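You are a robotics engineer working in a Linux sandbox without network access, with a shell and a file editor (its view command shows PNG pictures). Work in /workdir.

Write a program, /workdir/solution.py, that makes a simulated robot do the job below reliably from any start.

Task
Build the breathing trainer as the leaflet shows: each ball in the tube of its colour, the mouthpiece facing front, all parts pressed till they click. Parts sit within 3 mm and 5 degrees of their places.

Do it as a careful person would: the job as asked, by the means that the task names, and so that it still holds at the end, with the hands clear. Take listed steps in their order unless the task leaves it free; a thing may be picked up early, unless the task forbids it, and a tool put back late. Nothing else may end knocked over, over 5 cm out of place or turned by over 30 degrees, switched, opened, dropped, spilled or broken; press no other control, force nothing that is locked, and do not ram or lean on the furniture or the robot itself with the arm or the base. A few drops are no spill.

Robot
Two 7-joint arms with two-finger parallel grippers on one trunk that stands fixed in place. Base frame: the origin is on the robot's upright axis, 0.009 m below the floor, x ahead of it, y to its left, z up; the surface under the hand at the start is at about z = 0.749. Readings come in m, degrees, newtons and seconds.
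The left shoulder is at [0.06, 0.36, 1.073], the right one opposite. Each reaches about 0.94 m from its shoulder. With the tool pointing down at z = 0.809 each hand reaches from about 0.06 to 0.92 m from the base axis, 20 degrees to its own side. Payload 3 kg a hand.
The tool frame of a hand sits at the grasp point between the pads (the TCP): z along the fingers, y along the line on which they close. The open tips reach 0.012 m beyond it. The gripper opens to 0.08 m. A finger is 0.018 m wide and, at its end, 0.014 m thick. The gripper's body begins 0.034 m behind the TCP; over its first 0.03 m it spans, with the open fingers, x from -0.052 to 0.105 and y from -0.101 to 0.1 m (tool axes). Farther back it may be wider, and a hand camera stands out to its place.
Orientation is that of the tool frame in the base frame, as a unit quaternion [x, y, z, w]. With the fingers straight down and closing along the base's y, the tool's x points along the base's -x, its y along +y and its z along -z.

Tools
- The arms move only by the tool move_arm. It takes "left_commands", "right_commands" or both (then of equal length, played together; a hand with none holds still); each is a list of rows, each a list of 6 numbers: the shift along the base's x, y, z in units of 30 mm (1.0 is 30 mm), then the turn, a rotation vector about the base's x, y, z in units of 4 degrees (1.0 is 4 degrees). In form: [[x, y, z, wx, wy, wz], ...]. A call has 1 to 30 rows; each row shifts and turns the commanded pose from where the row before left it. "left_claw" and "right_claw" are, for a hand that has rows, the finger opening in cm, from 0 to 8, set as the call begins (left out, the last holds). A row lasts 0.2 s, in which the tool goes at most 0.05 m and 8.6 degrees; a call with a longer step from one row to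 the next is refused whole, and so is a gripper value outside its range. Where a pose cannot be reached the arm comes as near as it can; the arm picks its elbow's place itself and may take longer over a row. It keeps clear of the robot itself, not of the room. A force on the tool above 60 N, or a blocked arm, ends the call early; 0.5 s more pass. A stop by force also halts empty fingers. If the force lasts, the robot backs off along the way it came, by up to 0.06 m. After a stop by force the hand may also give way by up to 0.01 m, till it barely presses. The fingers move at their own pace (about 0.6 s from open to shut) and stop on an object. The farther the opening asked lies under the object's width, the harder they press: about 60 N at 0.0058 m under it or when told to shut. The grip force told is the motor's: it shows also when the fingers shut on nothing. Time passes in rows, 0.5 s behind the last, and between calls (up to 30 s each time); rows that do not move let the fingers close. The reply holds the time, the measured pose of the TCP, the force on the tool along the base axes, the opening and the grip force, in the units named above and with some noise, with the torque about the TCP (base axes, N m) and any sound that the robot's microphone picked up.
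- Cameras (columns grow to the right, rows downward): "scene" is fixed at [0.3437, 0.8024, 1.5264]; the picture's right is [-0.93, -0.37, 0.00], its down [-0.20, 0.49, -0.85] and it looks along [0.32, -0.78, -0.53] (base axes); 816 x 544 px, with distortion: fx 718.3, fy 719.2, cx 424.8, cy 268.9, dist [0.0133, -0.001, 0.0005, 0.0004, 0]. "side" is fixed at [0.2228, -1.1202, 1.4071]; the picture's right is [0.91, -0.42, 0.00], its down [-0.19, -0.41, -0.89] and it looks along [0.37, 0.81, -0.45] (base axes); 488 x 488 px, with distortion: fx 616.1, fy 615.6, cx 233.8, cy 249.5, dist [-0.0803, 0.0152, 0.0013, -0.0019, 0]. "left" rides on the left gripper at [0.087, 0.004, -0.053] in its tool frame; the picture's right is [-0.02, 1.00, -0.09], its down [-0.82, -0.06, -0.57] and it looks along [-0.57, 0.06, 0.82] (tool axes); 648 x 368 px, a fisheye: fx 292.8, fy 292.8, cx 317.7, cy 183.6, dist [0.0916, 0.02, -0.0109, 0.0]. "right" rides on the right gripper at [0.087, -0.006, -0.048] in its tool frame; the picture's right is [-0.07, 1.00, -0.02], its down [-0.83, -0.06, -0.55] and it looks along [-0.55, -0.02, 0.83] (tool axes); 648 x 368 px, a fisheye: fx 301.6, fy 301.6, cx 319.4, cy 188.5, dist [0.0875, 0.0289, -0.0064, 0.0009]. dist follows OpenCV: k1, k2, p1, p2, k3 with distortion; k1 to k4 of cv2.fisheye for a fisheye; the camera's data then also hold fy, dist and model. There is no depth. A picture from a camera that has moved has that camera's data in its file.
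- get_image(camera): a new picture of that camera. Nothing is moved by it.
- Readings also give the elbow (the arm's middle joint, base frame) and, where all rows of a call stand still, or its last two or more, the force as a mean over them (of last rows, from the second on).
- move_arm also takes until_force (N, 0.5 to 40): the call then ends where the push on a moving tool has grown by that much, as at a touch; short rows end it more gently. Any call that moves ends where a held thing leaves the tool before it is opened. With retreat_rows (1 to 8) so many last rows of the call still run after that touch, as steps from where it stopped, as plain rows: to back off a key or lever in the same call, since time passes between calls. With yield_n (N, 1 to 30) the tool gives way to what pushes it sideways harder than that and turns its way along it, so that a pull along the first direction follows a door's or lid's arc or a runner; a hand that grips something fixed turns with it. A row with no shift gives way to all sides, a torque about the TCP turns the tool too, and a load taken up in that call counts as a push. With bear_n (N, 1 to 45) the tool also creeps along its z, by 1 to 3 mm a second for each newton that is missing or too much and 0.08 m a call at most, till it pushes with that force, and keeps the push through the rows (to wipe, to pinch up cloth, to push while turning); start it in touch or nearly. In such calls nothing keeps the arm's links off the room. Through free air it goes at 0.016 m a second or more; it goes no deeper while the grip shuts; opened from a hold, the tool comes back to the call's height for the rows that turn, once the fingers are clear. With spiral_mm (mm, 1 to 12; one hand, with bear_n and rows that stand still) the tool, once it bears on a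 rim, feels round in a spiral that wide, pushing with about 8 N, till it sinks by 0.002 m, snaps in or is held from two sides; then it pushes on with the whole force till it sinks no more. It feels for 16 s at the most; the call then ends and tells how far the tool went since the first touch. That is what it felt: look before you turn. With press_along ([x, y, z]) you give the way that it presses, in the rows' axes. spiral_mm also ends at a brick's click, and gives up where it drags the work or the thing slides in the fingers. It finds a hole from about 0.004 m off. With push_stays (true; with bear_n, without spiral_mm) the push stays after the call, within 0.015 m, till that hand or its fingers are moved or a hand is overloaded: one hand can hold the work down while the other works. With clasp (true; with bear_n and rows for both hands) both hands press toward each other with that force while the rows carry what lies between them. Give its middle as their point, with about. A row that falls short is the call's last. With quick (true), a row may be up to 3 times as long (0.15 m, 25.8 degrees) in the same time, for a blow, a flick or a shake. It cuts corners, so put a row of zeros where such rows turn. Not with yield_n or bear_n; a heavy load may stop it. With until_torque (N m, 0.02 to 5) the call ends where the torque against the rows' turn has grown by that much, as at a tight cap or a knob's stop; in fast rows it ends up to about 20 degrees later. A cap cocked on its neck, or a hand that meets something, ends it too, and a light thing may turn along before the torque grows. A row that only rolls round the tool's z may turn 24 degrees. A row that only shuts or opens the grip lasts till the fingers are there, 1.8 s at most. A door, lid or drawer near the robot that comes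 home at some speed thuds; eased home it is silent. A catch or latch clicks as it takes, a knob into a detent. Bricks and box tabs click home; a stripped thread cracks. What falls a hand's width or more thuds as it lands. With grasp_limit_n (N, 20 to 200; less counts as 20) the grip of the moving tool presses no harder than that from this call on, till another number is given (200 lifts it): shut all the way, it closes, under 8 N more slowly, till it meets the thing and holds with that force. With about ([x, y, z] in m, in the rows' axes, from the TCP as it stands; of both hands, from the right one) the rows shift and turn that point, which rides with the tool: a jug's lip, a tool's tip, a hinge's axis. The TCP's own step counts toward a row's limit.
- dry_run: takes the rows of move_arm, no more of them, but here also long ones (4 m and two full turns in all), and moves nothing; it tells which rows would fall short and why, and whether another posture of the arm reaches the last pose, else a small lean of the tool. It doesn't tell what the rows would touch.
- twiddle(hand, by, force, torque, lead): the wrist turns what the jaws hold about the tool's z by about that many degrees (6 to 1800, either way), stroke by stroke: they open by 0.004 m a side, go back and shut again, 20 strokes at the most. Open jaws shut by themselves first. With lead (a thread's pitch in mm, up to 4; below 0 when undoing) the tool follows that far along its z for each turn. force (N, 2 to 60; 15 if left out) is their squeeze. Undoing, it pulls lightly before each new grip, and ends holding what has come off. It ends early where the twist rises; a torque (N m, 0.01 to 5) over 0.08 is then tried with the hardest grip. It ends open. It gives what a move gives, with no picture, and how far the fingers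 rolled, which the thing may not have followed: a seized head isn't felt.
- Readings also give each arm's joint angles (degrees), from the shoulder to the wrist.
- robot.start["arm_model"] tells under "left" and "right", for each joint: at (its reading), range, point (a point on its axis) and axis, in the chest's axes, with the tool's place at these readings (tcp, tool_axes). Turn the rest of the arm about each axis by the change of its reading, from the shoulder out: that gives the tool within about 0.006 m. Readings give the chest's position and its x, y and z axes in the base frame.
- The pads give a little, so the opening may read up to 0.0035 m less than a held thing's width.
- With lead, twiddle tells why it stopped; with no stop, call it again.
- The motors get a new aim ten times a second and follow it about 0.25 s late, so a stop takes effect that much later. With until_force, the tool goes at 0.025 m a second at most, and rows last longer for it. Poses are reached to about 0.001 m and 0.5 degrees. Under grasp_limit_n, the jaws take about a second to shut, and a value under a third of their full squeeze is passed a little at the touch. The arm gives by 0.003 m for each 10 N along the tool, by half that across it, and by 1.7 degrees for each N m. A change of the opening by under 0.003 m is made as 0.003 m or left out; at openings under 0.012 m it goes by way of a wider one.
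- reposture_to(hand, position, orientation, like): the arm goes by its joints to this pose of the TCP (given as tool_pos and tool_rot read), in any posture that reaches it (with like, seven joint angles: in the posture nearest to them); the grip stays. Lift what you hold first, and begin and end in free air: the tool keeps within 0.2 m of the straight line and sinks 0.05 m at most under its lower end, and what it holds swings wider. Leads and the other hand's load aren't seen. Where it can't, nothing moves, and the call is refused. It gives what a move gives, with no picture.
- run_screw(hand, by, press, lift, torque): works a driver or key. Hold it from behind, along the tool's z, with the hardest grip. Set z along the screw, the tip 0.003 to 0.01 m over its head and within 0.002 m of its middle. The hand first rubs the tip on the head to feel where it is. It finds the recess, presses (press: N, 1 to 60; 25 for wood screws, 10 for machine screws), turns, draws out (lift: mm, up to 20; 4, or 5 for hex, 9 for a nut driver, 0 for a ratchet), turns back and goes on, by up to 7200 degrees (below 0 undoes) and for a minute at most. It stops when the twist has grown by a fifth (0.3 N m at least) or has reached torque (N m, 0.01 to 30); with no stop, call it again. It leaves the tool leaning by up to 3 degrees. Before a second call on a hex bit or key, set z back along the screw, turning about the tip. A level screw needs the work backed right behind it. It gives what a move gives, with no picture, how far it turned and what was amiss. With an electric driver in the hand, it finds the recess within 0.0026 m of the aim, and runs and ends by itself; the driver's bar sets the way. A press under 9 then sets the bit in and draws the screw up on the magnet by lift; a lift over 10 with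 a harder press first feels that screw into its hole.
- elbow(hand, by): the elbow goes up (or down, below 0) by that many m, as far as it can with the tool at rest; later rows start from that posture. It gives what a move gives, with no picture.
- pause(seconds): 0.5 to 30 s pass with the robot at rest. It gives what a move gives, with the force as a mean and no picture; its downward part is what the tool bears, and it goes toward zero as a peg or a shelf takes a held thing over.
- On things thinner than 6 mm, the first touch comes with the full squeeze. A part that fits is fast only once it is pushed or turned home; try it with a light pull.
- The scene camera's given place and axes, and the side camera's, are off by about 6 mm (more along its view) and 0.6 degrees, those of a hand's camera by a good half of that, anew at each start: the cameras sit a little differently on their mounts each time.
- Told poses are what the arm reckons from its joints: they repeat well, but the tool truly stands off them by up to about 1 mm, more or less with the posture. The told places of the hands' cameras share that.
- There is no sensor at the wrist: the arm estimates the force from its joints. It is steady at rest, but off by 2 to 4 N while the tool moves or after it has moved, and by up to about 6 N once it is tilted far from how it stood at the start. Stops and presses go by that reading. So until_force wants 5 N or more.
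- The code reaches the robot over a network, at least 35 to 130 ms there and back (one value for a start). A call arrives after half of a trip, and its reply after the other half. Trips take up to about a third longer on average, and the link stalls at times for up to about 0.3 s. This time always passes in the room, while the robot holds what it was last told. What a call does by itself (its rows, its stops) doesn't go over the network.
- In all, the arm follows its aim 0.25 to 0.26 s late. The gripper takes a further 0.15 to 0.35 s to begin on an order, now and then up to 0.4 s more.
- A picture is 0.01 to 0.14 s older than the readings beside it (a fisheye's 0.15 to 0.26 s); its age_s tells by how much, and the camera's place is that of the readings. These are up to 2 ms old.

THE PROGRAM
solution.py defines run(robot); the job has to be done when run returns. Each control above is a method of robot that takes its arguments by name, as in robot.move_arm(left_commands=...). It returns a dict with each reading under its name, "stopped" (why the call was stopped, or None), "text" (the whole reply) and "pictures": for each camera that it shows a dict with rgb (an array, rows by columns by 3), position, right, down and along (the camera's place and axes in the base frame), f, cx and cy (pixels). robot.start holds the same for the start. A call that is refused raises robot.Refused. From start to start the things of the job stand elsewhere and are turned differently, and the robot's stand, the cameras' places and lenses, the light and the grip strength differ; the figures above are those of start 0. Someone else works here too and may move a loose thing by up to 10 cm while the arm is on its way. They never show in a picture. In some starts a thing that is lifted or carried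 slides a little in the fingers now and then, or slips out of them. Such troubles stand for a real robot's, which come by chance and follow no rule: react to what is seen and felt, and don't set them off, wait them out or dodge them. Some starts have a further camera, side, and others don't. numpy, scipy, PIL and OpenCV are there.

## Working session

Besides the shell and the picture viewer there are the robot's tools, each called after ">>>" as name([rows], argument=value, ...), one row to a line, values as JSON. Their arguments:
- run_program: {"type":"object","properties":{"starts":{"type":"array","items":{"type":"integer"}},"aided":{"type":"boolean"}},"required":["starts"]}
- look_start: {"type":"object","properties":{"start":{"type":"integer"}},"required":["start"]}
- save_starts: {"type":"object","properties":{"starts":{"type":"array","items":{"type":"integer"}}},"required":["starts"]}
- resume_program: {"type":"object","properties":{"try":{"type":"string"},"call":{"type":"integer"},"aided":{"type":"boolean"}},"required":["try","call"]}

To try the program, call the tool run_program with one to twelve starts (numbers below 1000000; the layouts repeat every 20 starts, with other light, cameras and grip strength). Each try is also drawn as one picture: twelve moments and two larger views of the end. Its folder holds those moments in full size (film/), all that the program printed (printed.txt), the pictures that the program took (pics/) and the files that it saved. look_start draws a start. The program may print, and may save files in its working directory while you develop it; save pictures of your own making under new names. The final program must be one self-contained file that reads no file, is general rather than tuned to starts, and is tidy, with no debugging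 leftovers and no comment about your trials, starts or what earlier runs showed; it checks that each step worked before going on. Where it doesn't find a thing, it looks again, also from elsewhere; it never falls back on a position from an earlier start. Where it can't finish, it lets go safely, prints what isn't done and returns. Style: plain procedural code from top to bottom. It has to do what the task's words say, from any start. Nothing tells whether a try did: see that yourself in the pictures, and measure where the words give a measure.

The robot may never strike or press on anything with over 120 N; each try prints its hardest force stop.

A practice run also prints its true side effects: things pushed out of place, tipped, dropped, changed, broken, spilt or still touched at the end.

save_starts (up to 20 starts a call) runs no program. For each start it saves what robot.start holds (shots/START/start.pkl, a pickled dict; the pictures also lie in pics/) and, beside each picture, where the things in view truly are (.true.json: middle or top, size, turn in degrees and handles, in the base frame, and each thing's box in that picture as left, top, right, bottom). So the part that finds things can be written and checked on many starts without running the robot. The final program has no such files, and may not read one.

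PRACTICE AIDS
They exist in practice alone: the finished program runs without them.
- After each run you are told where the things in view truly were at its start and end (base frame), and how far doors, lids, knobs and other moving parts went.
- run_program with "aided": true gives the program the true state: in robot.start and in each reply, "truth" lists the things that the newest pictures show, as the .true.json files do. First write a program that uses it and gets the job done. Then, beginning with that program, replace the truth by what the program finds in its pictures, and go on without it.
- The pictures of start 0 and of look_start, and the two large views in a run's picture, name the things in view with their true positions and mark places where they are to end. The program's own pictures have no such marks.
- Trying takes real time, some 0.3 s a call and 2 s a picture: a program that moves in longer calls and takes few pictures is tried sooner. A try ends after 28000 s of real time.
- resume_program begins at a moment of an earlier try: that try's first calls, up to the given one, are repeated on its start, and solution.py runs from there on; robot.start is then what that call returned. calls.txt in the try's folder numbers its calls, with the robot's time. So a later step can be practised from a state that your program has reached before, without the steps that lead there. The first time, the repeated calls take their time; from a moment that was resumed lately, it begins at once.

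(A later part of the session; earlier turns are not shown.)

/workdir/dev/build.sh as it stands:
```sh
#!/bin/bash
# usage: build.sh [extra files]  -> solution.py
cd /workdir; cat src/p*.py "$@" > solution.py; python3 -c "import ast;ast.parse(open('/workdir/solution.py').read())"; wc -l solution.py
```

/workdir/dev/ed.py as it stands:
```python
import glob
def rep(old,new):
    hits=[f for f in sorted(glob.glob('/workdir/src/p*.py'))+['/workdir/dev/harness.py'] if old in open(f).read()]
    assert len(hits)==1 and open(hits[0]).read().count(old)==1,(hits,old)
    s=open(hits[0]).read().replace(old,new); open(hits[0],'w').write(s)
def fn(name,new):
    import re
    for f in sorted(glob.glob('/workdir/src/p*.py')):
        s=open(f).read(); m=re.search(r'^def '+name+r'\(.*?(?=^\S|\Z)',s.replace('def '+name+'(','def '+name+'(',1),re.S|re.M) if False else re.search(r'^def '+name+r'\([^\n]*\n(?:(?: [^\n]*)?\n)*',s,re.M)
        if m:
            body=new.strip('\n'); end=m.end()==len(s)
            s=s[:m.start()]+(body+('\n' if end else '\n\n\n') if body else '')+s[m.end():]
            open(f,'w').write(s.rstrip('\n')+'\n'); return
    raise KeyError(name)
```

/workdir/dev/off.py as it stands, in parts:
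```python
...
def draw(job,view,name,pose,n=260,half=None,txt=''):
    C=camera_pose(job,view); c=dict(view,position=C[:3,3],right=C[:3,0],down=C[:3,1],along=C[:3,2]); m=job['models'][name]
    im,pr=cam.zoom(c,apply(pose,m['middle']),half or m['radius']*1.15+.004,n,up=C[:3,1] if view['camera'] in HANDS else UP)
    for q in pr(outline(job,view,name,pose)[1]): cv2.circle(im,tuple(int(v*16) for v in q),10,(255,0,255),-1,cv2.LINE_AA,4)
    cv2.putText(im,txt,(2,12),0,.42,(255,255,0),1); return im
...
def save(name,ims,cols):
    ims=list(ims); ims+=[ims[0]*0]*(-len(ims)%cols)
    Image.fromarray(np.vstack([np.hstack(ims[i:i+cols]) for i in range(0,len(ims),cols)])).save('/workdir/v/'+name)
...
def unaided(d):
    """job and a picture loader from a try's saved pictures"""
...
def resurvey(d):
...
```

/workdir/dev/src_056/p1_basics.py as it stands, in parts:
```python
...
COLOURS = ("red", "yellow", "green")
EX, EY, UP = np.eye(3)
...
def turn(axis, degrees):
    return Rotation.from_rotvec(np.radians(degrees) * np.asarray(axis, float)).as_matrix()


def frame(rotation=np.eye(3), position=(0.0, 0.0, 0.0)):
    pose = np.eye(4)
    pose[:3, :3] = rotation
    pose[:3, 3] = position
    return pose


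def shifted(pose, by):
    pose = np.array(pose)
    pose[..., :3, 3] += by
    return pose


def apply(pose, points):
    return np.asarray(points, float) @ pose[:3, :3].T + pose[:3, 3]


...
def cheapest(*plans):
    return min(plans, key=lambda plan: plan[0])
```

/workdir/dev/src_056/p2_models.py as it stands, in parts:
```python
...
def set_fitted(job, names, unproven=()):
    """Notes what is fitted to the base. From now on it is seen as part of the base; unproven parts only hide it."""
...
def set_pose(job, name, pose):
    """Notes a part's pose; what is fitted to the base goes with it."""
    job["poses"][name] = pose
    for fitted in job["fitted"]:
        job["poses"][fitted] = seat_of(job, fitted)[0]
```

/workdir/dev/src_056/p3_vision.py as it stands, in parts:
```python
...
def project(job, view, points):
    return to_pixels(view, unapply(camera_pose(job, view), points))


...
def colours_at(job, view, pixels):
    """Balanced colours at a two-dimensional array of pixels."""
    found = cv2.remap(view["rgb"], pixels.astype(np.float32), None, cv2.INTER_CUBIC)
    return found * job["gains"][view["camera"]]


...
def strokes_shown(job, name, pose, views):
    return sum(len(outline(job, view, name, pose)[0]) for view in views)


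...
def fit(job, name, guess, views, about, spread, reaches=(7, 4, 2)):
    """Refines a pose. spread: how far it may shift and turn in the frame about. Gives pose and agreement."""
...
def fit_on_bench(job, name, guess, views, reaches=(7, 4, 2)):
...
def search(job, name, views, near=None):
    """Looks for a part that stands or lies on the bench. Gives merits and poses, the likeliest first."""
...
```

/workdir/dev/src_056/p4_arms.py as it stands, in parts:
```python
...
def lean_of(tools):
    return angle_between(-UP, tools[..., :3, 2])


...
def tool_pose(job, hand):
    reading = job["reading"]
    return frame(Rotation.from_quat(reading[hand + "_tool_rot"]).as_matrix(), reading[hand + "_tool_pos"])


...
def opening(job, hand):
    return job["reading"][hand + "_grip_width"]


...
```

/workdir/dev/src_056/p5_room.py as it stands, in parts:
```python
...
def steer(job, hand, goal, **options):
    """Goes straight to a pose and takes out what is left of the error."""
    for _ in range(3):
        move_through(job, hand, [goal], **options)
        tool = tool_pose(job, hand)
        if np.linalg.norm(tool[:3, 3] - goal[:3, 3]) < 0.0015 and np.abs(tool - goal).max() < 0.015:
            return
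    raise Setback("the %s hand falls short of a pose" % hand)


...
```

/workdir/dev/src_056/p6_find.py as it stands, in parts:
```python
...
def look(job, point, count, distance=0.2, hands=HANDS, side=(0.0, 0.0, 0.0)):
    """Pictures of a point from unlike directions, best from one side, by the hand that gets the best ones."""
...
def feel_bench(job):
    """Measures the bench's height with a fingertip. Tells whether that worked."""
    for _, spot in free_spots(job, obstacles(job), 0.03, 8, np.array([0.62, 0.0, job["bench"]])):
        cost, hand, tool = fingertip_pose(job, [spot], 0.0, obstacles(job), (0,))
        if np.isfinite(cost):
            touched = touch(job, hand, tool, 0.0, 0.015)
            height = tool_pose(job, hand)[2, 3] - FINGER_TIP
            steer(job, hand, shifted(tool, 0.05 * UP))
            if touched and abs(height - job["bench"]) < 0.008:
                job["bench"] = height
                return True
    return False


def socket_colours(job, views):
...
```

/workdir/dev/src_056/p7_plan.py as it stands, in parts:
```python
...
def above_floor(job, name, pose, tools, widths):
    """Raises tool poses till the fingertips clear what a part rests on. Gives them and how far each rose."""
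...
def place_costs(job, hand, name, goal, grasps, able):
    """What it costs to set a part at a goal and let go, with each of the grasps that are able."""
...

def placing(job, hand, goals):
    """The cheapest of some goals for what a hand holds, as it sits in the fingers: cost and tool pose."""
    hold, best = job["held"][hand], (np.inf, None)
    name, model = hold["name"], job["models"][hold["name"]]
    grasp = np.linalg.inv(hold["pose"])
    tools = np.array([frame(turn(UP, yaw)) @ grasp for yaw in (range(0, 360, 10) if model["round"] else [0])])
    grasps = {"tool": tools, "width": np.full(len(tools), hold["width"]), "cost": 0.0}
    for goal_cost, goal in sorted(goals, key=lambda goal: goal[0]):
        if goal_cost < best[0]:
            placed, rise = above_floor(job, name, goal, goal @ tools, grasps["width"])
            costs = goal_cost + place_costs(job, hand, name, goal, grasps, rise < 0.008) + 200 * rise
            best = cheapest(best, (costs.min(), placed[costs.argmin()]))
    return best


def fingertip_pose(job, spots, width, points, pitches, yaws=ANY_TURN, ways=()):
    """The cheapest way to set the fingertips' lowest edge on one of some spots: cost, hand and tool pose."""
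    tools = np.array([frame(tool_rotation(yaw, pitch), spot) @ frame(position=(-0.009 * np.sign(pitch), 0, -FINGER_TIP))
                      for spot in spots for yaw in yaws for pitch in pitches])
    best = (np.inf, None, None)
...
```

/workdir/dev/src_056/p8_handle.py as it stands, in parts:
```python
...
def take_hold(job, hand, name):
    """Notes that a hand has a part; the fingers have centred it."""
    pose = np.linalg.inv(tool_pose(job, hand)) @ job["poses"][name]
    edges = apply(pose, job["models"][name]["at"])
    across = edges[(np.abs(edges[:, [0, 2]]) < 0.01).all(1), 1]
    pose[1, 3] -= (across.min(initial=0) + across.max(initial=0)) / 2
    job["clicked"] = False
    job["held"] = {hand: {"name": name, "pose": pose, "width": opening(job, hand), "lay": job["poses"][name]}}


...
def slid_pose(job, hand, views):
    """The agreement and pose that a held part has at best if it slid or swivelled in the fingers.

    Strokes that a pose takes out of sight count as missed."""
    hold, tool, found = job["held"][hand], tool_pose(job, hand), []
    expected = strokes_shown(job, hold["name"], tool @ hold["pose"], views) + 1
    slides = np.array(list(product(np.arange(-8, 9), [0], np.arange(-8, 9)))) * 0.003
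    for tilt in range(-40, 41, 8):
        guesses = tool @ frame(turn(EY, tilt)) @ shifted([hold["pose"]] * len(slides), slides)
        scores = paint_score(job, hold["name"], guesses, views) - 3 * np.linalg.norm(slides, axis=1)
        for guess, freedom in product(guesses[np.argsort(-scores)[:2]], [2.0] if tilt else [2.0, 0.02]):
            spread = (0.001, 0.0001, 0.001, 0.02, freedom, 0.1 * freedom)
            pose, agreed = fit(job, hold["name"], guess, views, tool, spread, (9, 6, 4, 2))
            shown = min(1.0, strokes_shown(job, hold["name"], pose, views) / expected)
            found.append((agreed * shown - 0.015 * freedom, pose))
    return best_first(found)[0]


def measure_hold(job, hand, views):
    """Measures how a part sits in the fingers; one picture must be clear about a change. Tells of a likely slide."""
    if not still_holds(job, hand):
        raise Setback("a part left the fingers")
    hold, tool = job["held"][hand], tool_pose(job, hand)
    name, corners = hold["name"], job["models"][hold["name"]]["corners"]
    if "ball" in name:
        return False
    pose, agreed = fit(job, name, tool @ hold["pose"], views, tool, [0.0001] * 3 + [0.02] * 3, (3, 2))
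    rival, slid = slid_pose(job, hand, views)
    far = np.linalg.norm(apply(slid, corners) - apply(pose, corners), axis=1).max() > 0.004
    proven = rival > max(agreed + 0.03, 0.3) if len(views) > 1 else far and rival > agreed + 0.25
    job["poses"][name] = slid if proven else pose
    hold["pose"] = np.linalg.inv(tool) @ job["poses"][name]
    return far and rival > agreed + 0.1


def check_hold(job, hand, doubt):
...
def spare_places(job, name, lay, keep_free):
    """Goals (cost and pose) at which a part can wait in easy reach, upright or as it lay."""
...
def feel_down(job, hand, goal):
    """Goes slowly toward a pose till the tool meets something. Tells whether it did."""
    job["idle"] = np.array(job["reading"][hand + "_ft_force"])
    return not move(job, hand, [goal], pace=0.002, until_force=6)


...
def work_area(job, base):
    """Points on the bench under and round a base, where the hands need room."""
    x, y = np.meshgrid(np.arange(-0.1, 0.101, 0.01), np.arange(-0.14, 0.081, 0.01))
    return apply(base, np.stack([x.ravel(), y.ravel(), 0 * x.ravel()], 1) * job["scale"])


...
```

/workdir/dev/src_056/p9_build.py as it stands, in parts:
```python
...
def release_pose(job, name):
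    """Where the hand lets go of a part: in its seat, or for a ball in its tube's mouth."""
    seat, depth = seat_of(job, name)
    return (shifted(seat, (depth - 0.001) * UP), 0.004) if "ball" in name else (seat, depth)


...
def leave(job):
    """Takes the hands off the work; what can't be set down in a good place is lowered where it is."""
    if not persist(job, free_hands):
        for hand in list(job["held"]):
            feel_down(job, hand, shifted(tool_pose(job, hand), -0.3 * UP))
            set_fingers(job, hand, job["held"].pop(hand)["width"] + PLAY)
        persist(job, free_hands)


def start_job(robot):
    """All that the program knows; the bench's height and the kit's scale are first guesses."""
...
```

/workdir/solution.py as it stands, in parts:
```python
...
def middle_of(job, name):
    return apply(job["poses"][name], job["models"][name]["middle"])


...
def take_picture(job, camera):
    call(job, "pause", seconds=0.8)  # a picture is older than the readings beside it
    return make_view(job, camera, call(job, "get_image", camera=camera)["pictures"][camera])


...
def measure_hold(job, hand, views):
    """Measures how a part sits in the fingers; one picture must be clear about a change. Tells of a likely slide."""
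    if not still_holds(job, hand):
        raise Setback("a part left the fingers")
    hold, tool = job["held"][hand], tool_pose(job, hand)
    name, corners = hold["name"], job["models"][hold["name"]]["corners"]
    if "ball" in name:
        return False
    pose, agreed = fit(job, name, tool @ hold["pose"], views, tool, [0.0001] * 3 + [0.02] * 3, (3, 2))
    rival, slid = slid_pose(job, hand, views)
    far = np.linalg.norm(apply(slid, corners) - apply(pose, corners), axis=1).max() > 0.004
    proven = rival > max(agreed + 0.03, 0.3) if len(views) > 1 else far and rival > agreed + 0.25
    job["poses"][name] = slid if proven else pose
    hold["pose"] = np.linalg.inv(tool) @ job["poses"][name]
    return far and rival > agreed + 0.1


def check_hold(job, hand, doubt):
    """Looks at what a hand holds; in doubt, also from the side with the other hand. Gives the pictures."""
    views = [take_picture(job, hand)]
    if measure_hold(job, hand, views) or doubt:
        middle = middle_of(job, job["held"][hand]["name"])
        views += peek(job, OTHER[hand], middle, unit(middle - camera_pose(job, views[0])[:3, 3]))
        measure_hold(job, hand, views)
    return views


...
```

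View /workdir/v/m.png

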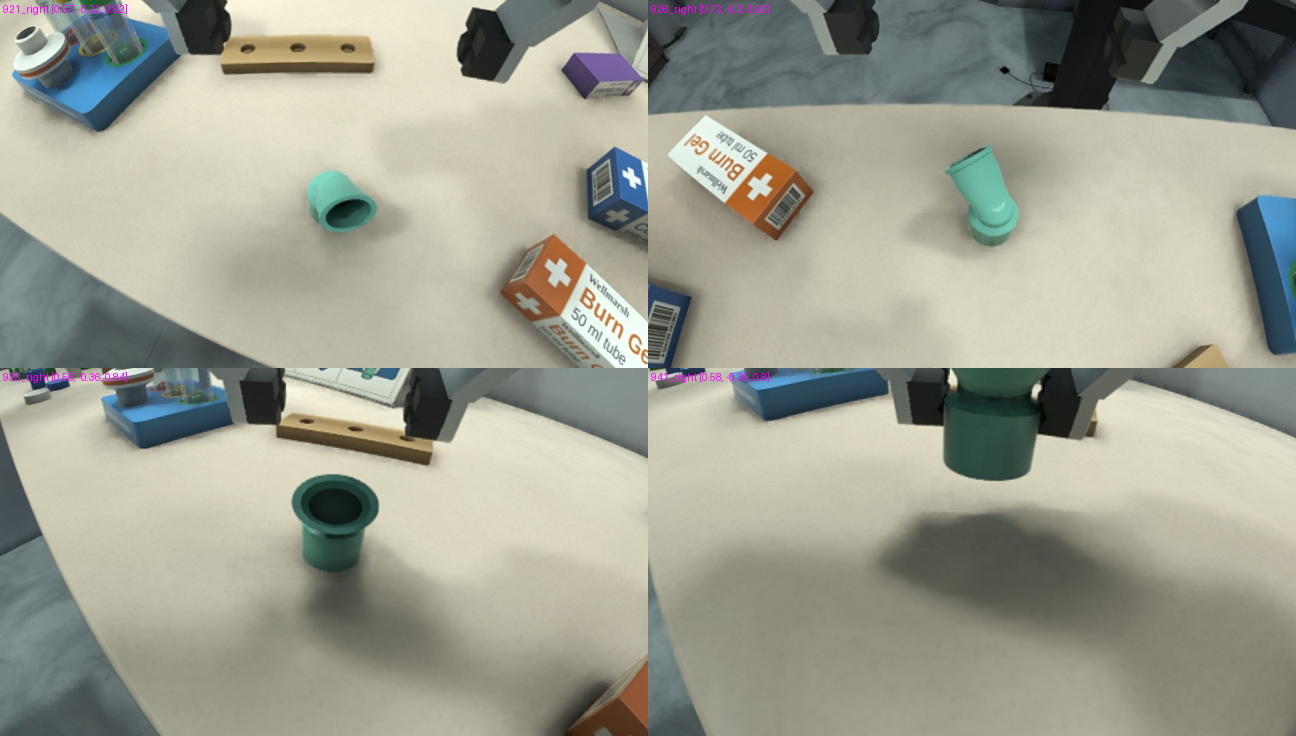

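```bash
cd /workdir && cat src/p3_vision.py
```

```text
# ---------------------------------------------------------------- pictures

BENCH_COLOUR = np.array([0.68, 0.63, 0.56])
CELL = 0.004
GRID = np.stack(np.meshgrid(np.arange(0.36, 1.06, CELL), np.arange(-0.76, 0.68, CELL), indexing="ij"), -1)


def make_view(job, camera, picture):
    """A picture with its camera's told pose, and where the hands were."""
    u, _, vt = np.linalg.svd(np.array([picture["right"], picture["down"], picture["along"]]).T)
    grain = cv2.Sobel(cv2.GaussianBlur(picture["rgb"].astype(np.float32), (0, 0), 0.6), -1, 1, 0) / 8
    return dict(picture, camera=camera, told=frame(u @ vt, picture["position"]),
                noise=max(0.5, np.percentile(np.linalg.norm(grain, axis=2), 40)),
                hands={hand: (tool_pose(job, hand), opening(job, hand)) for hand in HANDS})


def camera_pose(job, view):
    return view["told"] @ job["mounts"].get(view["camera"], np.eye(4))


def to_pixels(view, local):
    x, y, z = np.moveaxis(local, -1, 0)
    k = [float(value) for value in view["dist"]]
    if view["model"] == "fisheye":
        radius = np.sqrt(x * x + y * y) + 1e-9
        angle = np.arctan2(radius, z)
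        square = np.minimum(angle * angle, 1.7)
        stretch = angle * (1 + square * (k[0] + square * (k[1] + square * (k[2] + square * k[3])))) / radius
        u, v = x * stretch, y * stretch
    else:
        x, y = x / np.maximum(z, 0.01), y / np.maximum(z, 0.01)
        square = np.minimum(x * x + y * y, 1.0)
        stretch = 1 + square * (k[0] + square * (k[1] + square * k[4]))
        u = x * stretch + 2 * k[2] * x * y + k[3] * (square + 2 * x * x)
        v = y * stretch + 2 * k[3] * x * y + k[2] * (square + 2 * y * y)
    return np.stack([view["f"] * u + view["cx"], view["fy"] * v + view["cy"]], -1)


def project(job, view, points):
    return to_pixels(view, unapply(camera_pose(job, view), points))


def in_picture(view, pixels, border=2):
    height, width = view["rgb"].shape[:2]
    return ((pixels > border) & (pixels < np.array([width, height]) - 1 - border)).all(-1)


def colours_at(job, view, pixels):
    """Balanced colours at a two-dimensional array of pixels."""
    found = cv2.remap(view["rgb"], pixels.astype(np.float32), None, cv2.INTER_CUBIC)
    return found * job["gains"][view["camera"]]


def paint_match(colours, paint):
    """From 0 to 1, how well a two-dimensional array of colours fits a paint (or one paint a row)."""
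    hue, saturation, value = np.moveaxis(cv2.cvtColor(colours.astype(np.float32), cv2.COLOR_RGB2HSV), -1, 0)
    middle, tolerance, rise0, rise1, fall0, fall1 = np.moveaxis(PAINT_TABLE[paint], -1, 0)[..., None]
    return (ramp(np.abs(wrap(hue - middle)), 1.7 * tolerance, tolerance) * ramp(value, 0.04, 0.1)
            * ramp(saturation, rise0, rise1) * ramp(saturation, fall1, fall0))


def grid_at(height):
    return np.dstack([GRID, np.full(GRID.shape[:2], height)])


def cell_of(points):
    index = np.round((points[..., :2] - GRID[0, 0]) / CELL).astype(int)
    return tuple(np.moveaxis(np.clip(index, 0, np.array(GRID.shape[:2]) - 1), -1, 0))


def balance_colours(job, views):
    """Sets each camera's gains so that the bench has the same colour in all of them."""
    points = grid_at(job["bench"])[(np.abs(GRID - [0.72, -0.05]) < [0.14, 0.35]).all(-1)]
    for camera in {view["camera"] for view in views}:
        seen = []
        for view in views:
            if view["camera"] == camera:
                pixels = project(job, view, points)
                column, row = pixels[in_picture(view, pixels)].astype(int).T
                seen.append(view["rgb"][row, column] + 1.0)
        seen = np.vstack(seen)
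        level = np.median(seen.mean(1))
        usable = seen[seen.max(1) <= max(248, np.percentile(seen.max(1), 50))]
        tint = usable / usable.mean(1, keepdims=True)
        usual = np.median(tint[np.ptp(tint, axis=1) < 0.45], 0)
        job["gains"][camera] = (BENCH_COLOUR / (level * usual)).astype(np.float32)


def behind(planes, eye, points, margin):
    """Which points a convex body, grown by a margin, hides from an eye."""
    height, slope = planes[:, :3] @ eye + planes[:, 3] - margin, (points - eye) @ planes[:, :3].T
    cut = -height / np.where(np.abs(slope) < 1e-12, 1e-12, slope)
    return np.where(slope < 0, cut, 0).max(1, initial=0) < np.where(slope >= 0, cut, 1).min(1, initial=1)


def behind_hands(job, view, points):
    eye, hidden = camera_pose(job, view)[:3, 3], np.zeros(len(points), bool)
    for hand, (tool, width) in view["hands"].items():
        start = unapply(tool, eye)
        way = unapply(tool, points) - start + 1e-12
        low, high = hand_boxes(job, hand, width)
        for k in range(FINGER_BOXES if hand == view["camera"] else len(low)):
            a, b = (low[k] - 0.001 - start) / way, (high[k] + 0.001 - start) / way
            hidden |= np.minimum(a, b).max(1, initial=0) < np.maximum(a, b).min(1, initial=1)
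    return hidden


def behind_parts(job, view, points, but):
    eye, hidden = camera_pose(job, view)[:3, 3], np.zeros(len(points), bool)
    rays = unit(points - eye)
    for name, pose in job["poses"].items():
        if name != but and not (but == "base" and name in job["fitted"]):
            model = job["models"][name]
            near = np.linalg.norm(np.cross(rays, middle_of(job, name) - eye), axis=1) < model["radius"] + 0.002
            for planes in model["opaque"] if near.any() else []:
                hidden[near] |= behind(planes, unapply(pose, eye), unapply(pose, points[near]), 0.0005)
    return hidden


# ---------------------------------------------------------------- fitting outlines

def outline(job, view, name, pose):
    """A part's visible strokes, about one to three pixels: their indices, points and weights."""
    model = job["models"][name]
    eye = unapply(pose, camera_pose(job, view)[:3, 3])
    front1, front2 = (np.sum((eye - model["at"]) * model[key], 1) > 0 for key in ("face1", "face2"))
    index = np.nonzero((front1 != front2) | (front1 & (model["kind"] != SMOOTH)))[0]
    sight = model["at"][index] - eye
    length = view["f"] * np.linalg.norm(np.cross(model["step"][index], sight), axis=1) / np.sum(sight ** 2, 1)
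    index = index[np.diff(np.floor(np.cumsum(np.minimum(length / 2.5, 1.0))), prepend=0) > 0]
    index = index[in_picture(view, project(job, view, apply(pose, model["at"][index])), 4)]
    for planes in model["screens"]:
        index = index[~behind(planes, eye, model["at"][index], -0.00025)]
    points = apply(pose, model["at"][index])
    shown = ~(behind_hands(job, view, points) | behind_parts(job, view, points, name))
    return index[shown], points[shown], (front1 & front2 & (model["kind"] == CREASE))[index[shown]]


def find_edges(job, view, name, pose, reach):
    """Looks across each stroke of an outline for edges: their offsets (in pixels, or 0.6 mm if that is more)
    and how likely each is."""
    model, eye = job["models"][name], camera_pose(job, view)[:3, 3]
    index, points, inner = outline(job, view, name, pose)
    if len(index) < 6:
        return None
    along = unit(model["step"][index] @ pose[:3, :3].T)
    across = unit(np.cross(along, points - eye))
    across *= np.where(np.sum(across * (model["outward"][index] @ pose[:3, :3].T), 1) < 0, -1, 1)[:, None]
    pixels, ahead, aside = project(job, view, np.array([points, points + 1e-4 * along, points + 1e-4 * across]))
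    tangent = unit(ahead - pixels)
    normal = tangent[:, ::-1] * [1, -1]
    gain = np.sum(normal * (aside - pixels), 1) / 1e-4
    stride = np.maximum(1.0, 0.0006 * np.abs(gain))[:, None]
    normal, tangent = normal * np.sign(gain)[:, None] * stride, tangent * stride

    steps = np.arange(-reach - 2, reach + 2.1, 0.5)
    lines = pixels[:, None] + steps[:, None] * normal[:, None]
    profile = sum(colours_at(job, view, lines + k * tangent[:, None]) for k in (-1, 0, 1)) / 3
    slope = ndimage.gaussian_filter1d(profile / job["gains"][view["camera"]], 1.2, axis=1, order=1)
    slope = 2 * np.linalg.norm(slope, axis=2)
    before, here, after = slope[:, 3:-5], slope[:, 4:-4], slope[:, 5:-3]
    offsets = steps[4:-4] + np.clip(0.25 * (before - after) / np.minimum(before - 2 * here + after, -1e-6), -0.3, 0.3)
    strength = ((here > before) & (here >= after)) * ramp(here / view["noise"], 2.0, 6.0)
    strength *= ramp(here / (ndimage.maximum_filter1d(slope, 11, axis=1)[:, 4:-4] + 1e-6), 0.15, 0.6)

    paint = model["paint"][index]
    match = paint_match(profile, paint)
    inside, outside = match[:, 1:-7], match[:, 7:-1]
    coloured = np.where(inner[:, None], 0.4 * inside * outside, np.maximum(inside - outside, 0.25 * inside)) + 0.02
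    plain = 0.15 + 0.35 * np.maximum(inside, ramp(inside - outside, 0.0, 0.5))
    likely = strength * np.where((paint >= PAINT["white"])[:, None], plain, coloured)
    return {"points": points, "pull": across * np.abs(gain)[:, None] / stride, "offsets": offsets,
            "likely": likely, "paint": paint, "view": view}


def edges_in(job, views, name, pose, reach):
    return list(filter(None, (find_edges(job, view, name, pose, reach) for view in views)))


def strokes_shown(job, name, pose, views):
    return sum(len(outline(job, view, name, pose)[0]) for view in views)


def agreement(job, name, pose, views):
    """From 0 to 1, how much of an outline lies on fitting edges; each paint counts about alike."""
    found = edges_in(job, views, name, pose, 3)
    if not found:
        return 0.0
    likely, offsets, paint = (np.concatenate([edges[key] for edges in found]) for key in ("likely", "offsets", "paint"))
    hits = (ramp(likely, 0.02, 0.25) * ramp(np.abs(offsets), 1.8, 0.6)).max(1)
    weight = np.bincount(paint)[paint] ** -0.5
    return float(np.sum(hits * weight) / (np.sum(weight) + 0.5))


def small_motion(x):
    return frame(turn(x[3:], 1.0), x[:3])


def motion_columns(edges, about):
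    """Pixels that each stroke moves per unit of shift and turn in a frame's axes."""
    lever = np.radians(np.cross(edges["points"] - about[:3, 3], edges["pull"]))
    return np.hstack([edges["pull"] @ about[:3, :3], lever @ about[:3, :3]])


def solve_edges(found, columns, spread, so_far, reach):
    """The change that brings strokes onto their likeliest edges, held back by the prior's spread."""
    offsets, likely = (np.vstack([edges[key] for edges in found]) for key in ("offsets", "likely"))
    best = np.argsort(-likely, axis=1)[:, :4]
    offsets, likely = np.take_along_axis(offsets, best, 1), np.take_along_axis(likely, best, 1)
    change = np.zeros(len(spread))
    for blur in np.geomspace(0.6 * reach, max(0.5, 0.15 * reach), 8):
        belief = likely * np.exp(-0.5 * ((offsets - (columns @ change)[:, None]) / blur) ** 2)
        belief /= belief.sum(1, keepdims=True) + 0.15
        normal = columns.T @ (columns * belief.sum(1)[:, None]) + np.diag(spread ** -2.0)
        change = np.linalg.solve(normal, columns.T @ (belief * offsets).sum(1) - so_far / spread ** 2)
    return change


def fit(job, name, guess, views, about, spread, reaches=(7, 4, 2)):
    """Refines a pose. spread: how far it may shift and turn in the frame about. Gives pose and agreement."""
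    pose, total = guess, np.zeros(6)
    for reach in reaches:
        found = edges_in(job, views, name, pose, reach)
        if not found:
            return guess, 0.0
        columns = np.vstack([motion_columns(edges, about) for edges in found])
        total += solve_edges(found, columns, np.array(spread, float), total, reach)
        pose = about @ small_motion(total) @ np.linalg.inv(about) @ guess
    return pose, agreement(job, name, pose, views)


def fit_on_bench(job, name, guess, views, reaches=(7, 4, 2)):
    model = job["models"][name]
    rocks = model["type"] in ("mouthpiece", "filter") and abs(guess[2, 2]) < 0.97
    rise = 0.01 if model["type"] == "ball" else 0.002 if rocks else 0.0005
    tilt = 20.0 if rocks else 0.05
    spin = 0.01 if model["round"] and abs(guess[2, 2]) > 0.97 else 20.0
    about = frame(position=apply(guess, model["middle"]))
    return fit(job, name, guess, views, about, (0.02, 0.02, rise, tilt, tilt, spin), reaches)


def calibrate(job, views, reaches, rise):
    """Fits the base, the kit's scale and the hand cameras' seats together. rise: the doubt in the bench's height."""
    seat = [0.002] * 3 + [0.2] * 3
    spread = np.array([0.02, 0.02, rise, 0.02, 0.02, 10.0, 0.05] + seat + seat)
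    total = np.zeros(len(spread))
    for reach in reaches:
        pose = job["poses"]["base"]
        found = edges_in(job, views, "base", pose, reach)
        columns = np.vstack([np.hstack(
            [motion_columns(edges, pose), np.sum(edges["pull"] * (edges["points"] - pose[:3, 3]), 1)[:, None]]
            + [-motion_columns(edges, camera_pose(job, edges["view"])) * (edges["view"]["camera"] == hand)
               for hand in HANDS]) for edges in found])
        change = solve_edges(found, columns, spread, total, reach)
        total += change
        job["poses"]["base"] = pose @ small_motion(change[:6] * [1, 1, 1, 0, 0, 1])
        set_scale(job, job["scale"] * (1 + change[6]))
        for hand, part in zip(HANDS, (change[7:13], change[13:])):
            job["mounts"][hand] = job["mounts"][hand] @ small_motion(part)
    job["bench"] = job["poses"]["base"][2, 3]


# ---------------------------------------------------------------- searching for parts

def paint_score(job, name, poses, views):
    """For each pose, how well the pictures show the part's paints where it would have them."""
    scores = []
    for points, normals, paint in job["models"][name]["patches"]:
        placed = points @ poses[:, :3, :3].transpose(0, 2, 1) + poses[:, None, :3, 3]
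        facing = normals @ poses[:, :3, :3].transpose(0, 2, 1)
        good, seen = np.full(len(poses), 0.3), 1.0
        for view in views:
            pixels = project(job, view, placed)
            toward = np.sum(facing * unit(camera_pose(job, view)[:3, 3] - placed), -1)
            shown = in_picture(view, pixels) & (toward > 0.15)
            good = good + np.sum(shown * paint_match(colours_at(job, view, pixels), PAINT[paint]), 1)
            seen = seen + shown.sum(1)
        scores.append(good / seen)
    return np.mean(scores, 0)


def plan_view(job, view, height):
    """A picture laid on a level plane, and which cells of it the camera saw."""
    points = grid_at(height)
    pixels = project(job, view, points)
    coarse = points[::3, ::3]
    hidden = behind_hands(job, view, coarse.reshape(-1, 3)).reshape(coarse.shape[:2])
    hidden = np.kron(hidden, np.ones((3, 3), bool))[:GRID.shape[0], :GRID.shape[1]]
    return colours_at(job, view, pixels), in_picture(view, pixels) & ~hidden


def paint_spots(job, views, paint, height, radius):
    """The places at a height where most pictures show a blot of a paint, each with its strength."""
    total, seen = 0.0, 0.5
    for view in views:
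        colours, shown = plan_view(job, view, height)
        match = paint_match(colours, PAINT[paint]) * (colours.min(2) ** 2 if paint == "white" else 1)
        total, seen = total + shown * match, seen + shown
    share = total / seen
    blot = cv2.GaussianBlur(share, (0, 0), 0.7 * radius / CELL) - cv2.GaussianBlur(share, (0, 0), 1.4 * radius / CELL)
    peaks = (blot == ndimage.maximum_filter(blot, int(2 * radius / CELL) + 1)) & (blot > max(0.003, 0.08 * blot.max()))
    return best_first(zip(blot[peaks], grid_at(height)[peaks]))[:40]


def beacon_spots(job, name, views, height, near):
    """Blots that may be a part's: near a place if one is given, in reach, and not on another part."""
    paint, _, radius = job["models"][name]["beacon"]
    found = [(strength, spot) for strength, spot in paint_spots(job, views, paint, height, radius)
             if (near is None or np.linalg.norm((spot - near)[:2]) < 0.2) and reach_to(job, spot) < 0.95
             and (name == "base" or all(gap_to(job, other, spot) > 0 for other in job["poses"] if other != name))]
    return found[:10 if paint == "white" else 5]


def base_spots(job, views, places):
    """Spots round some places where the base's paints fit best; what stands on the base shifts its blot."""
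    steps, found = np.arange(-0.105, 0.106, 0.015), []
    shifts = np.array(list(product(steps, steps, [0.0])))
    for place in places:
        close, floor = best_views(job, views, place, 3), np.append(place[:2], job["bench"])
        scores = np.max([paint_score(job, "base", shifted([frame(turn(UP, yaw), floor)] * len(shifts), shifts), close)
                         for yaw in range(0, 360, 15)], 0)
        found += zip(scores, place + shifts)
    return best_first(found)[:3]


def best_views(job, views, point, count):
    """Near pictures of a point from unlike directions."""
    points = point[None]
    views = [view for view in views
             if in_picture(view, project(job, view, point), 15) and not behind_hands(job, view, points)[0]]
    sights = [camera_pose(job, view)[:3, 3] - point for view in views]
    costs, chosen = np.array([np.linalg.norm(sight) / view["f"] for sight, view in zip(sights, views)]), []
    for _ in range(min(count, len(views))):
        k = costs.argmin()
        chosen.append(views[k])
        costs *= 1 + 0.6 * ramp(angle_between(np.array(sights), sights[k]), 35, 5)
        costs[k] = np.inf
    return chosen


def guesses_at(job, name, rest, spot, views):
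    """The likeliest few poses of a part that rests in one way with its beacon near a spot."""
    model = job["models"][name]
    _, beacon, radius = model["beacon"]
    views = best_views(job, views, spot, 4)
    if not views:
        return []
    yaws = [0] if model["round"] and abs(rest[2]) > 0.97 else range(0, 360, 10)
    steps = np.linspace(-1, 1, 3 if radius < 0.022 and len(yaws) > 1 else 5) * min(0.3 * radius, 0.009)
    jitter = np.array([(x, y, 0) for x in steps for y in steps])
    poses = []
    for yaw in yaws:
        rotation = turn(UP, yaw) @ swing(rest, UP)
        poses.append(shifted([frame(rotation, spot - rotation @ beacon)] * len(jitter), jitter))
    scores = paint_score(job, name, np.vstack(poses), views).reshape(len(yaws), -1)
    best = scores.max(1)
    peaks = np.nonzero(best == ndimage.maximum_filter1d(best, 5, mode="wrap"))[0]
    return [(best[k], poses[k][scores[k].argmax()], views) for k in peaks[np.argsort(-best[peaks])[:3]]]


def rated(job, name, guess, views, tumbled=False):
    """A guess fitted to the pictures, and its merit: how well outline and paints agree with them."""
    model = job["models"][name]
    reaches = (14, 9, 6, 4, 2) if tumbled or model["type"] in ("base", "top") else (7, 4, 2)
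    if tumbled:
        spread = (0.02, 0.02, 0.02, 20.0, 20.0, 0.01 if model["round"] else 20.0)
        pose, agreed = fit(job, name, guess, views, guess @ frame(position=model["middle"]), spread, reaches)
    else:
        pose, agreed = fit_on_bench(job, name, guess, views, reaches)
    beside = [shifted(pose, 0.02 * way) for way in (0, EX, -EX, EY, -EY)]
    painted = paint_score(job, name, np.array(beside), views)
    if model["type"] == "ball":
        agreed *= ramp(painted[1:].mean(), 0.7, 0.25)  # not part of a larger thing of its colour
    return agreed * (0.5 + 0.5 * ramp(painted[0], 0.15, 0.45)) - 0.04 * tumbled, pose


def search(job, name, views, near=None):
    """Looks for a part that stands or lies on the bench. Gives merits and poses, the likeliest first."""
    model, guesses, spots = job["models"][name], {}, {}
    for rest in model["rests"]:
        height = apply(resting(job, name, swing(rest, UP), (0, 0)), model["beacon"][1])[2] + 0.005 * ("ball" in name)
        level = round((height - job["bench"]) / 0.02)
        if level not in spots:
            spots[level] = beacon_spots(job, name, views, height, near)
        if name == "base":
            spots[level] += base_spots(job, views, [spot for _, spot in spots[level][:2]] + [near] * (near is not None))
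        for rank, (_, spot) in enumerate(spots[level]):
            found = guesses_at(job, name, rest, np.append(spot[:2], height), views)
            guesses.setdefault((rest[2] > 0.97, rank == 0), []).extend(found)
    return best_first(rated(job, name, pose, close)
                      for alike in guesses.values() for _, pose, close in best_first(alike)[:9])


def supported(job, name, pose):
    """Whether a part in a pose is above the bench and touches it or something on it."""
    skin = apply(pose, job["models"][name]["skin"])
    height = skin[:, 2].min() - job["bench"]
    return height > -0.008 and min(height, cKDTree(obstacles(job, name)).query(skin)[0].min()) < 0.012


def search_tumbled(job, name, views, near):
    """Looks near a place for a part that leans on something or lies on top of it."""
    model = job["models"][name]
    spots = best_first(spot for lift in (0.012, 0.022, 0.034, 0.048, 0.065, 0.085, 0.1, 0.115, 0.135)
                       for spot in beacon_spots(job, name, views, job["bench"] + lift, near))[:5]
    turns = ([0], range(12, 180, 12)) if model["round"] else (range(0, 360, 45), range(15, 180, 25))
    leans = [] if "ball" in name else [turn(UP, yaw) @ turn(EY, tilt) @ UP for yaw, tilt in product(*turns)]
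    found = []
    for rests, count in ((model["rests"][:1], 5), (model["rests"][1:], 8), (leans, 22)):
        guesses = [guess for _, spot in spots for rest in rests for guess in guesses_at(job, name, rest, spot, views)]
        found += [rated(job, name, pose, close, True) for _, pose, close in best_first(guesses)[:count]]
    return best_first((merit, pose) for merit, pose in found if supported(job, name, pose))
```

```bash
cd /workdir && cat > dev/s95.py <<'EOF'
exec(open('/workdir/dev/off.py').read())
d='056_start95'
job,groups,close=resurvey(d); B=job['bench']
_,fs,load0=unaided(d)
def load(n):
    f=[f for f in fs if int(os.path.basename(f).split('_')[0])==n][0]; return load0(f)
EOF
cat > dev/t18.py <<'EOF'
exec(open('/workdir/dev/s95.py').read())
print(json.load(open('/workdir/runs/056_start95/pics/941_right.json')).keys(), glob.glob('/workdir/runs/056_start95/pics/000*'))
print(B,job['scale'])
EOF
python3 dev/t18.py
```

```text
dict_keys(['position', 'right', 'down', 'along', 'f', 'cx', 'cy', 'fy', 'dist', 'model', 'age_s']) ['/workdir/runs/056_start95/pics/000_scene.png', '/workdir/runs/056_start95/pics/000_left.json', '/workdir/runs/056_start95/pics/000_left.png', '/workdir/runs/056_start95/pics/000_scene.json', '/workdir/runs/056_start95/pics/000_right.png', '/workdir/runs/056_start95/pics/000_side.json', '/workdir/runs/056_start95/pics/000_right.json', '/workdir/runs/056_start95/pics/000_side.png']
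0.736613979314939 1.0311522246335458
```

>>> save_starts(starts=[95])

```text
shots/95: start.pkl, pics/000_scene.true.json, pics/000_right.true.json, pics/000_left.true.json, pics/000_side.true.json
```

```bash
cd /workdir && cat >> dev/s95.py <<'EOF'
class R: pass
r=R(); r.start=pickle.load(open('/workdir/shots/95/start.pkl','rb')); job['lenses']=start_job(r)['lenses']
def at(n,w):
    v=load(n); T=v['told']@np.linalg.inv(job['lenses'][v['camera']]); v['hands']={v['camera']:(T,w)}
    h=v['camera']; job['reading']=dict(job['reading'],**{h+'_tool_pos':T[:3,3],h+'_tool_rot':Rotation.from_matrix(T[:3,:3]).as_quat(),h+'_grip_width':w}); return v
set_pose(job,'base',frame(turn(UP,-90),(0.686,-0.014,B)))
set_fitted(job,[c+k for k in(' tube',' ball') for c in COLOURS]+['top','filter'])
n='mouthpiece'
V=[at(921,.08),at(926,.08)]; m,p=search(job,n,V,np.array([.65,-.29,B]))[0]
v=at(933,.04); p=fit_on_bench(job,n,p,V+[v],(4,2))[0]; set_pose(job,n,shifted(p,.025*UP))
v=at(941,.0275); take_hold(job,'right',n); T=tool_pose(job,'right'); H=job['held']['right']
EOF
cat > dev/t18.py <<'EOF'
exec(open('/workdir/dev/s95.py').read())
print(m,np.linalg.inv(H['pose']),lean_of(T))
print('placing',placing(job,'right',[(0,release_pose(job,n)[0])])[0])
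p0=T@H['pose']; p1,a=fit(job,n,p0,[v],T,[0.0001]*3+[0.02]*3,(3,2)); r,p2=slid_pose(job,'right',[v]); print(a,r,np.linalg.inv(p2)@T)
save('a.png',[draw(job,v,n,q,400) for q in (p0,p1,p2)],3)
measure_hold(job,'right',[v]); print('placing',placing(job,'right',[(0,release_pose(job,n)[0])])[0])
px=project(job,v,apply(p0,np.array([[0,-.0145,z] for z in(.003,.008,.013)]+[[.01,-.01,.005],[-.01,-.01,.005]])))
print(cv2.cvtColor(colours_at(job,v,px[None]).astype(np.float32),cv2.COLOR_RGB2HSV))
EOF
python3 dev/t18.py
```

```text
0.6104177644188377 [[ 0.    -1.     0.001 -0.   ]
 [-0.94   0.     0.341 -0.   ]
 [-0.341 -0.001 -0.94   0.025]
 [ 0.     0.     0.     1.   ]] 19.994943699448687
placing 1.9119352281194775
0.35804065179117434 0.5594469601469448 [[ 0.    -1.     0.001 -0.   ]
 [-0.723  0.     0.691  0.   ]
 [-0.691 -0.001 -0.723  0.006]
 [ 0.     0.     0.     1.   ]]
placing 1.9387275146025487
[[[160.803   0.361   0.228]
  [157.065   0.364   0.234]
  [156.867   0.347   0.244]
  [143.493   0.293   0.253]
  [154.036   0.321   0.234]]]
```

View /workdir/v/a.png

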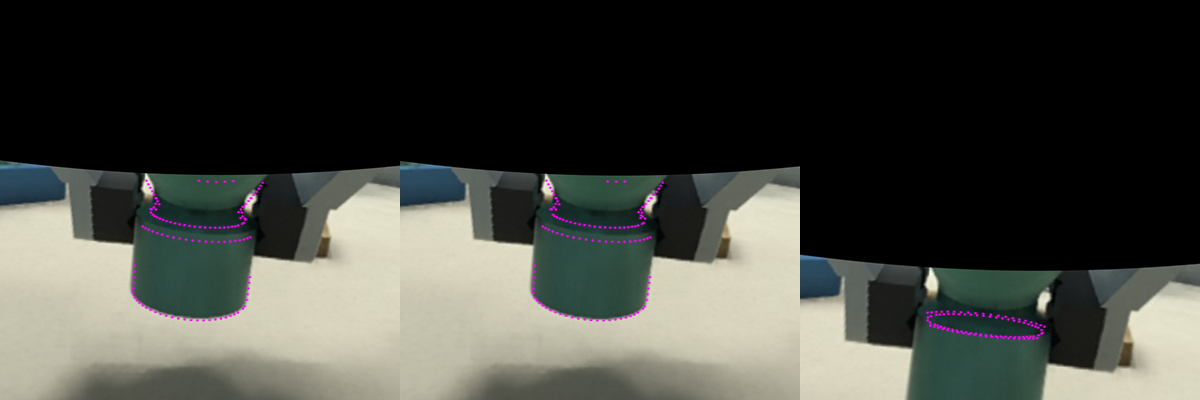

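```bash
cd /workdir && python3 - <<'EOF'
exec(open('/workdir/dev/ed.py').read())
rep('''    job["held"] = {hand: {"name": name, "pose": pose, "width": opening(job, hand), "lay": job["poses"][name]}}
''','''    job["held"] = {hand: {"name": name, "pose": pose, "sure": pose, "width": opening(job, hand), "lay": job["poses"][name]}}
''')
rep('''    """Measures how a part sits in the fingers; one picture must be clear about a change. Tells of a likely slide."""
''','''    """Measures how a part sits in the fingers. Tells of a likely slide.

    One picture must be clear about a change, and what it shows holds only till the next look."""
''')
rep('''        return False
    pose, agreed = fit(job, name, tool @ hold["pose"], views, tool, [0.0001] * 3 + [0.02] * 3, (3, 2))
''','''        return False
    pose, agreed = fit(job, name, tool @ hold["sure"], views, tool, [0.0001] * 3 + [0.02] * 3, (3, 2))
''')
rep('''    hold["pose"] = np.linalg.inv(tool) @ job["poses"][name]
''','''    hold["pose"] = np.linalg.inv(tool) @ job["poses"][name]
    if len(views) > 1 or not proven:
        hold["sure"] = hold["pose"]
''')
rep('''strokes_shown(job, hold["name"], tool @ hold["pose"], views) + 1''','''strokes_shown(job, hold["name"], tool @ hold["sure"], views) + 1''')
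rep('''shifted([hold["pose"]] * len(slides), slides)''','''shifted([hold["sure"]] * len(slides), slides)''')
fn('placing','''def placing(job, hand, goals):
    """The cheapest of some goals for what a hand holds, as it sits in the fingers: cost and tool pose.

    A slide that only one picture showed is left out of account if it would leave no goal."""
    hold, best = job["held"][hand], (np.inf, None)
    name, model = hold["name"], job["models"][hold["name"]]
    grasp = np.linalg.inv(hold["pose"])
    tools = np.array([frame(turn(UP, yaw)) @ grasp for yaw in (range(0, 360, 10) if model["round"] else [0])])
    grasps = {"tool": tools, "width": np.full(len(tools), hold["width"]), "cost": 0.0}
    for goal_cost, goal in sorted(goals, key=lambda goal: goal[0]):
        if goal_cost < best[0]:
            placed, rise = above_floor(job, name, goal, goal @ tools, grasps["width"])
            costs = goal_cost + place_costs(job, hand, name, goal, grasps, rise < 0.008) + 200 * rise
            best = cheapest(best, (costs.min(), placed[costs.argmin()]))
    if np.isfinite(best[0]) or hold["pose"] is hold["sure"]:
        return best
    hold["pose"] = hold["sure"]
    return placing(job, hand, goals)
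''')
rep('''            feel_down(job, hand, shifted(tool_pose(job, hand), -0.3 * UP))
''','''            tool = tool_pose(job, hand)
            feel_down(job, hand, shifted(tool, (job["bench"] - tool[2, 3]) * UP))
''')
EOF
grep -n 'hold\["pose"\]\|\]\["pose"\]' src/*.py
cat > dev/t18.py <<'EOF'
exec(open('/workdir/dev/s95.py').read())
r,p2=slid_pose(job,'right',[v]); S=H['sure']
H['pose']=H['sure']=np.linalg.inv(T)@p2
goals=spare_places(job,n,H['lay'],work_area(job,job['poses']['base']))+[(6.,p)]
print('false pose taken as sure: seat',placing(job,'right',[(0,release_pose(job,n)[0])])[0],'bench',placing(job,'right',goals)[0])
H['sure']=S
print('provisional: seat',placing(job,'right',[(0,release_pose(job,n)[0])])[0])
EOF
python3 dev/t18.py; sed -n '/^def peek/,/^def /p' src/p6_find.py
```

```text
src/p4_arms.py:95:        job["poses"][hold["name"]] = tool_pose(job, hand) @ hold["pose"]
src/p5_room.py:128:        body.append(thinned(apply(hold["pose"], job["models"][hold["name"]]["skin"]), 0.007))
src/p7_plan.py:200:    grasp = np.linalg.inv(hold["pose"])
src/p7_plan.py:208:    if np.isfinite(best[0]) or hold["pose"] is hold["sure"]:
src/p7_plan.py:210:    hold["pose"] = hold["sure"]
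src/p8_handle.py:78:    hold["pose"] = np.linalg.inv(tool) @ job["poses"][name]
src/p8_handle.py:80:        hold["sure"] = hold["pose"]
src/p8_handle.py:123:    name, give = hold["name"], np.linalg.inv(hold["pose"])
src/p9_build.py:103:        goal, in_hand = release_pose(job, name)[0], job["held"][hand]["pose"]
false pose taken as sure: seat inf bench inf
provisional: seat 1.9119352281194775
def peek(job, hand, point, across=(0.0, 0.0, 0.0)):
    """Up to two pictures of a point, best across a direction, past the other arm, which stays where it is."""
    tools, sights, costs = viewpoints(job, hand, point, 0.22)
    costs, views = costs - sights @ (SIDE[hand] * EY - UP) + 3 * (sights @ across) ** 2, []
    set_fingers(job, hand, 0.08)
    for _ in range(min(10, len(tools))):
        k = costs.argmin()
        costs += 1.5 * ramp(angle_between(sights, sights[k]), 55, 0)
        way = [tool_pose(job, hand)] + way_to(job, hand, tools[k])
        if in_reach(job, hand, way + [tools[k]]):
            follow(job, hand, way, tools[k])
            views.append(take_picture(job, hand))
            move(job, hand, way[::-1], 0.04)
        if len(views) == 2:
            break
    return views


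def sweep(job, offsets):
```

```bash
cd /workdir && python3 - <<'EOF'
exec(open('/workdir/dev/ed.py').read())
rep('''    views = [take_picture(job, hand)]
    if measure_hold(job, hand, views) or doubt:
        middle = middle_of(job, job["held"][hand]["name"])
''','''    hold, views = job["held"][hand], [take_picture(job, hand)]
    doubt = doubt or hold["pose"] is not hold["sure"]
    if measure_hold(job, hand, views) or doubt:
        middle = middle_of(job, hold["name"])
''')
EOF
dev/build.sh dev/harness.py && sed -i 's/far and rival > agreed + 0.25/far and rival > agreed + 0.05/' solution.py && grep -c 'agreed + 0.05' solution.py
```

```text
2402 solution.py
1
```

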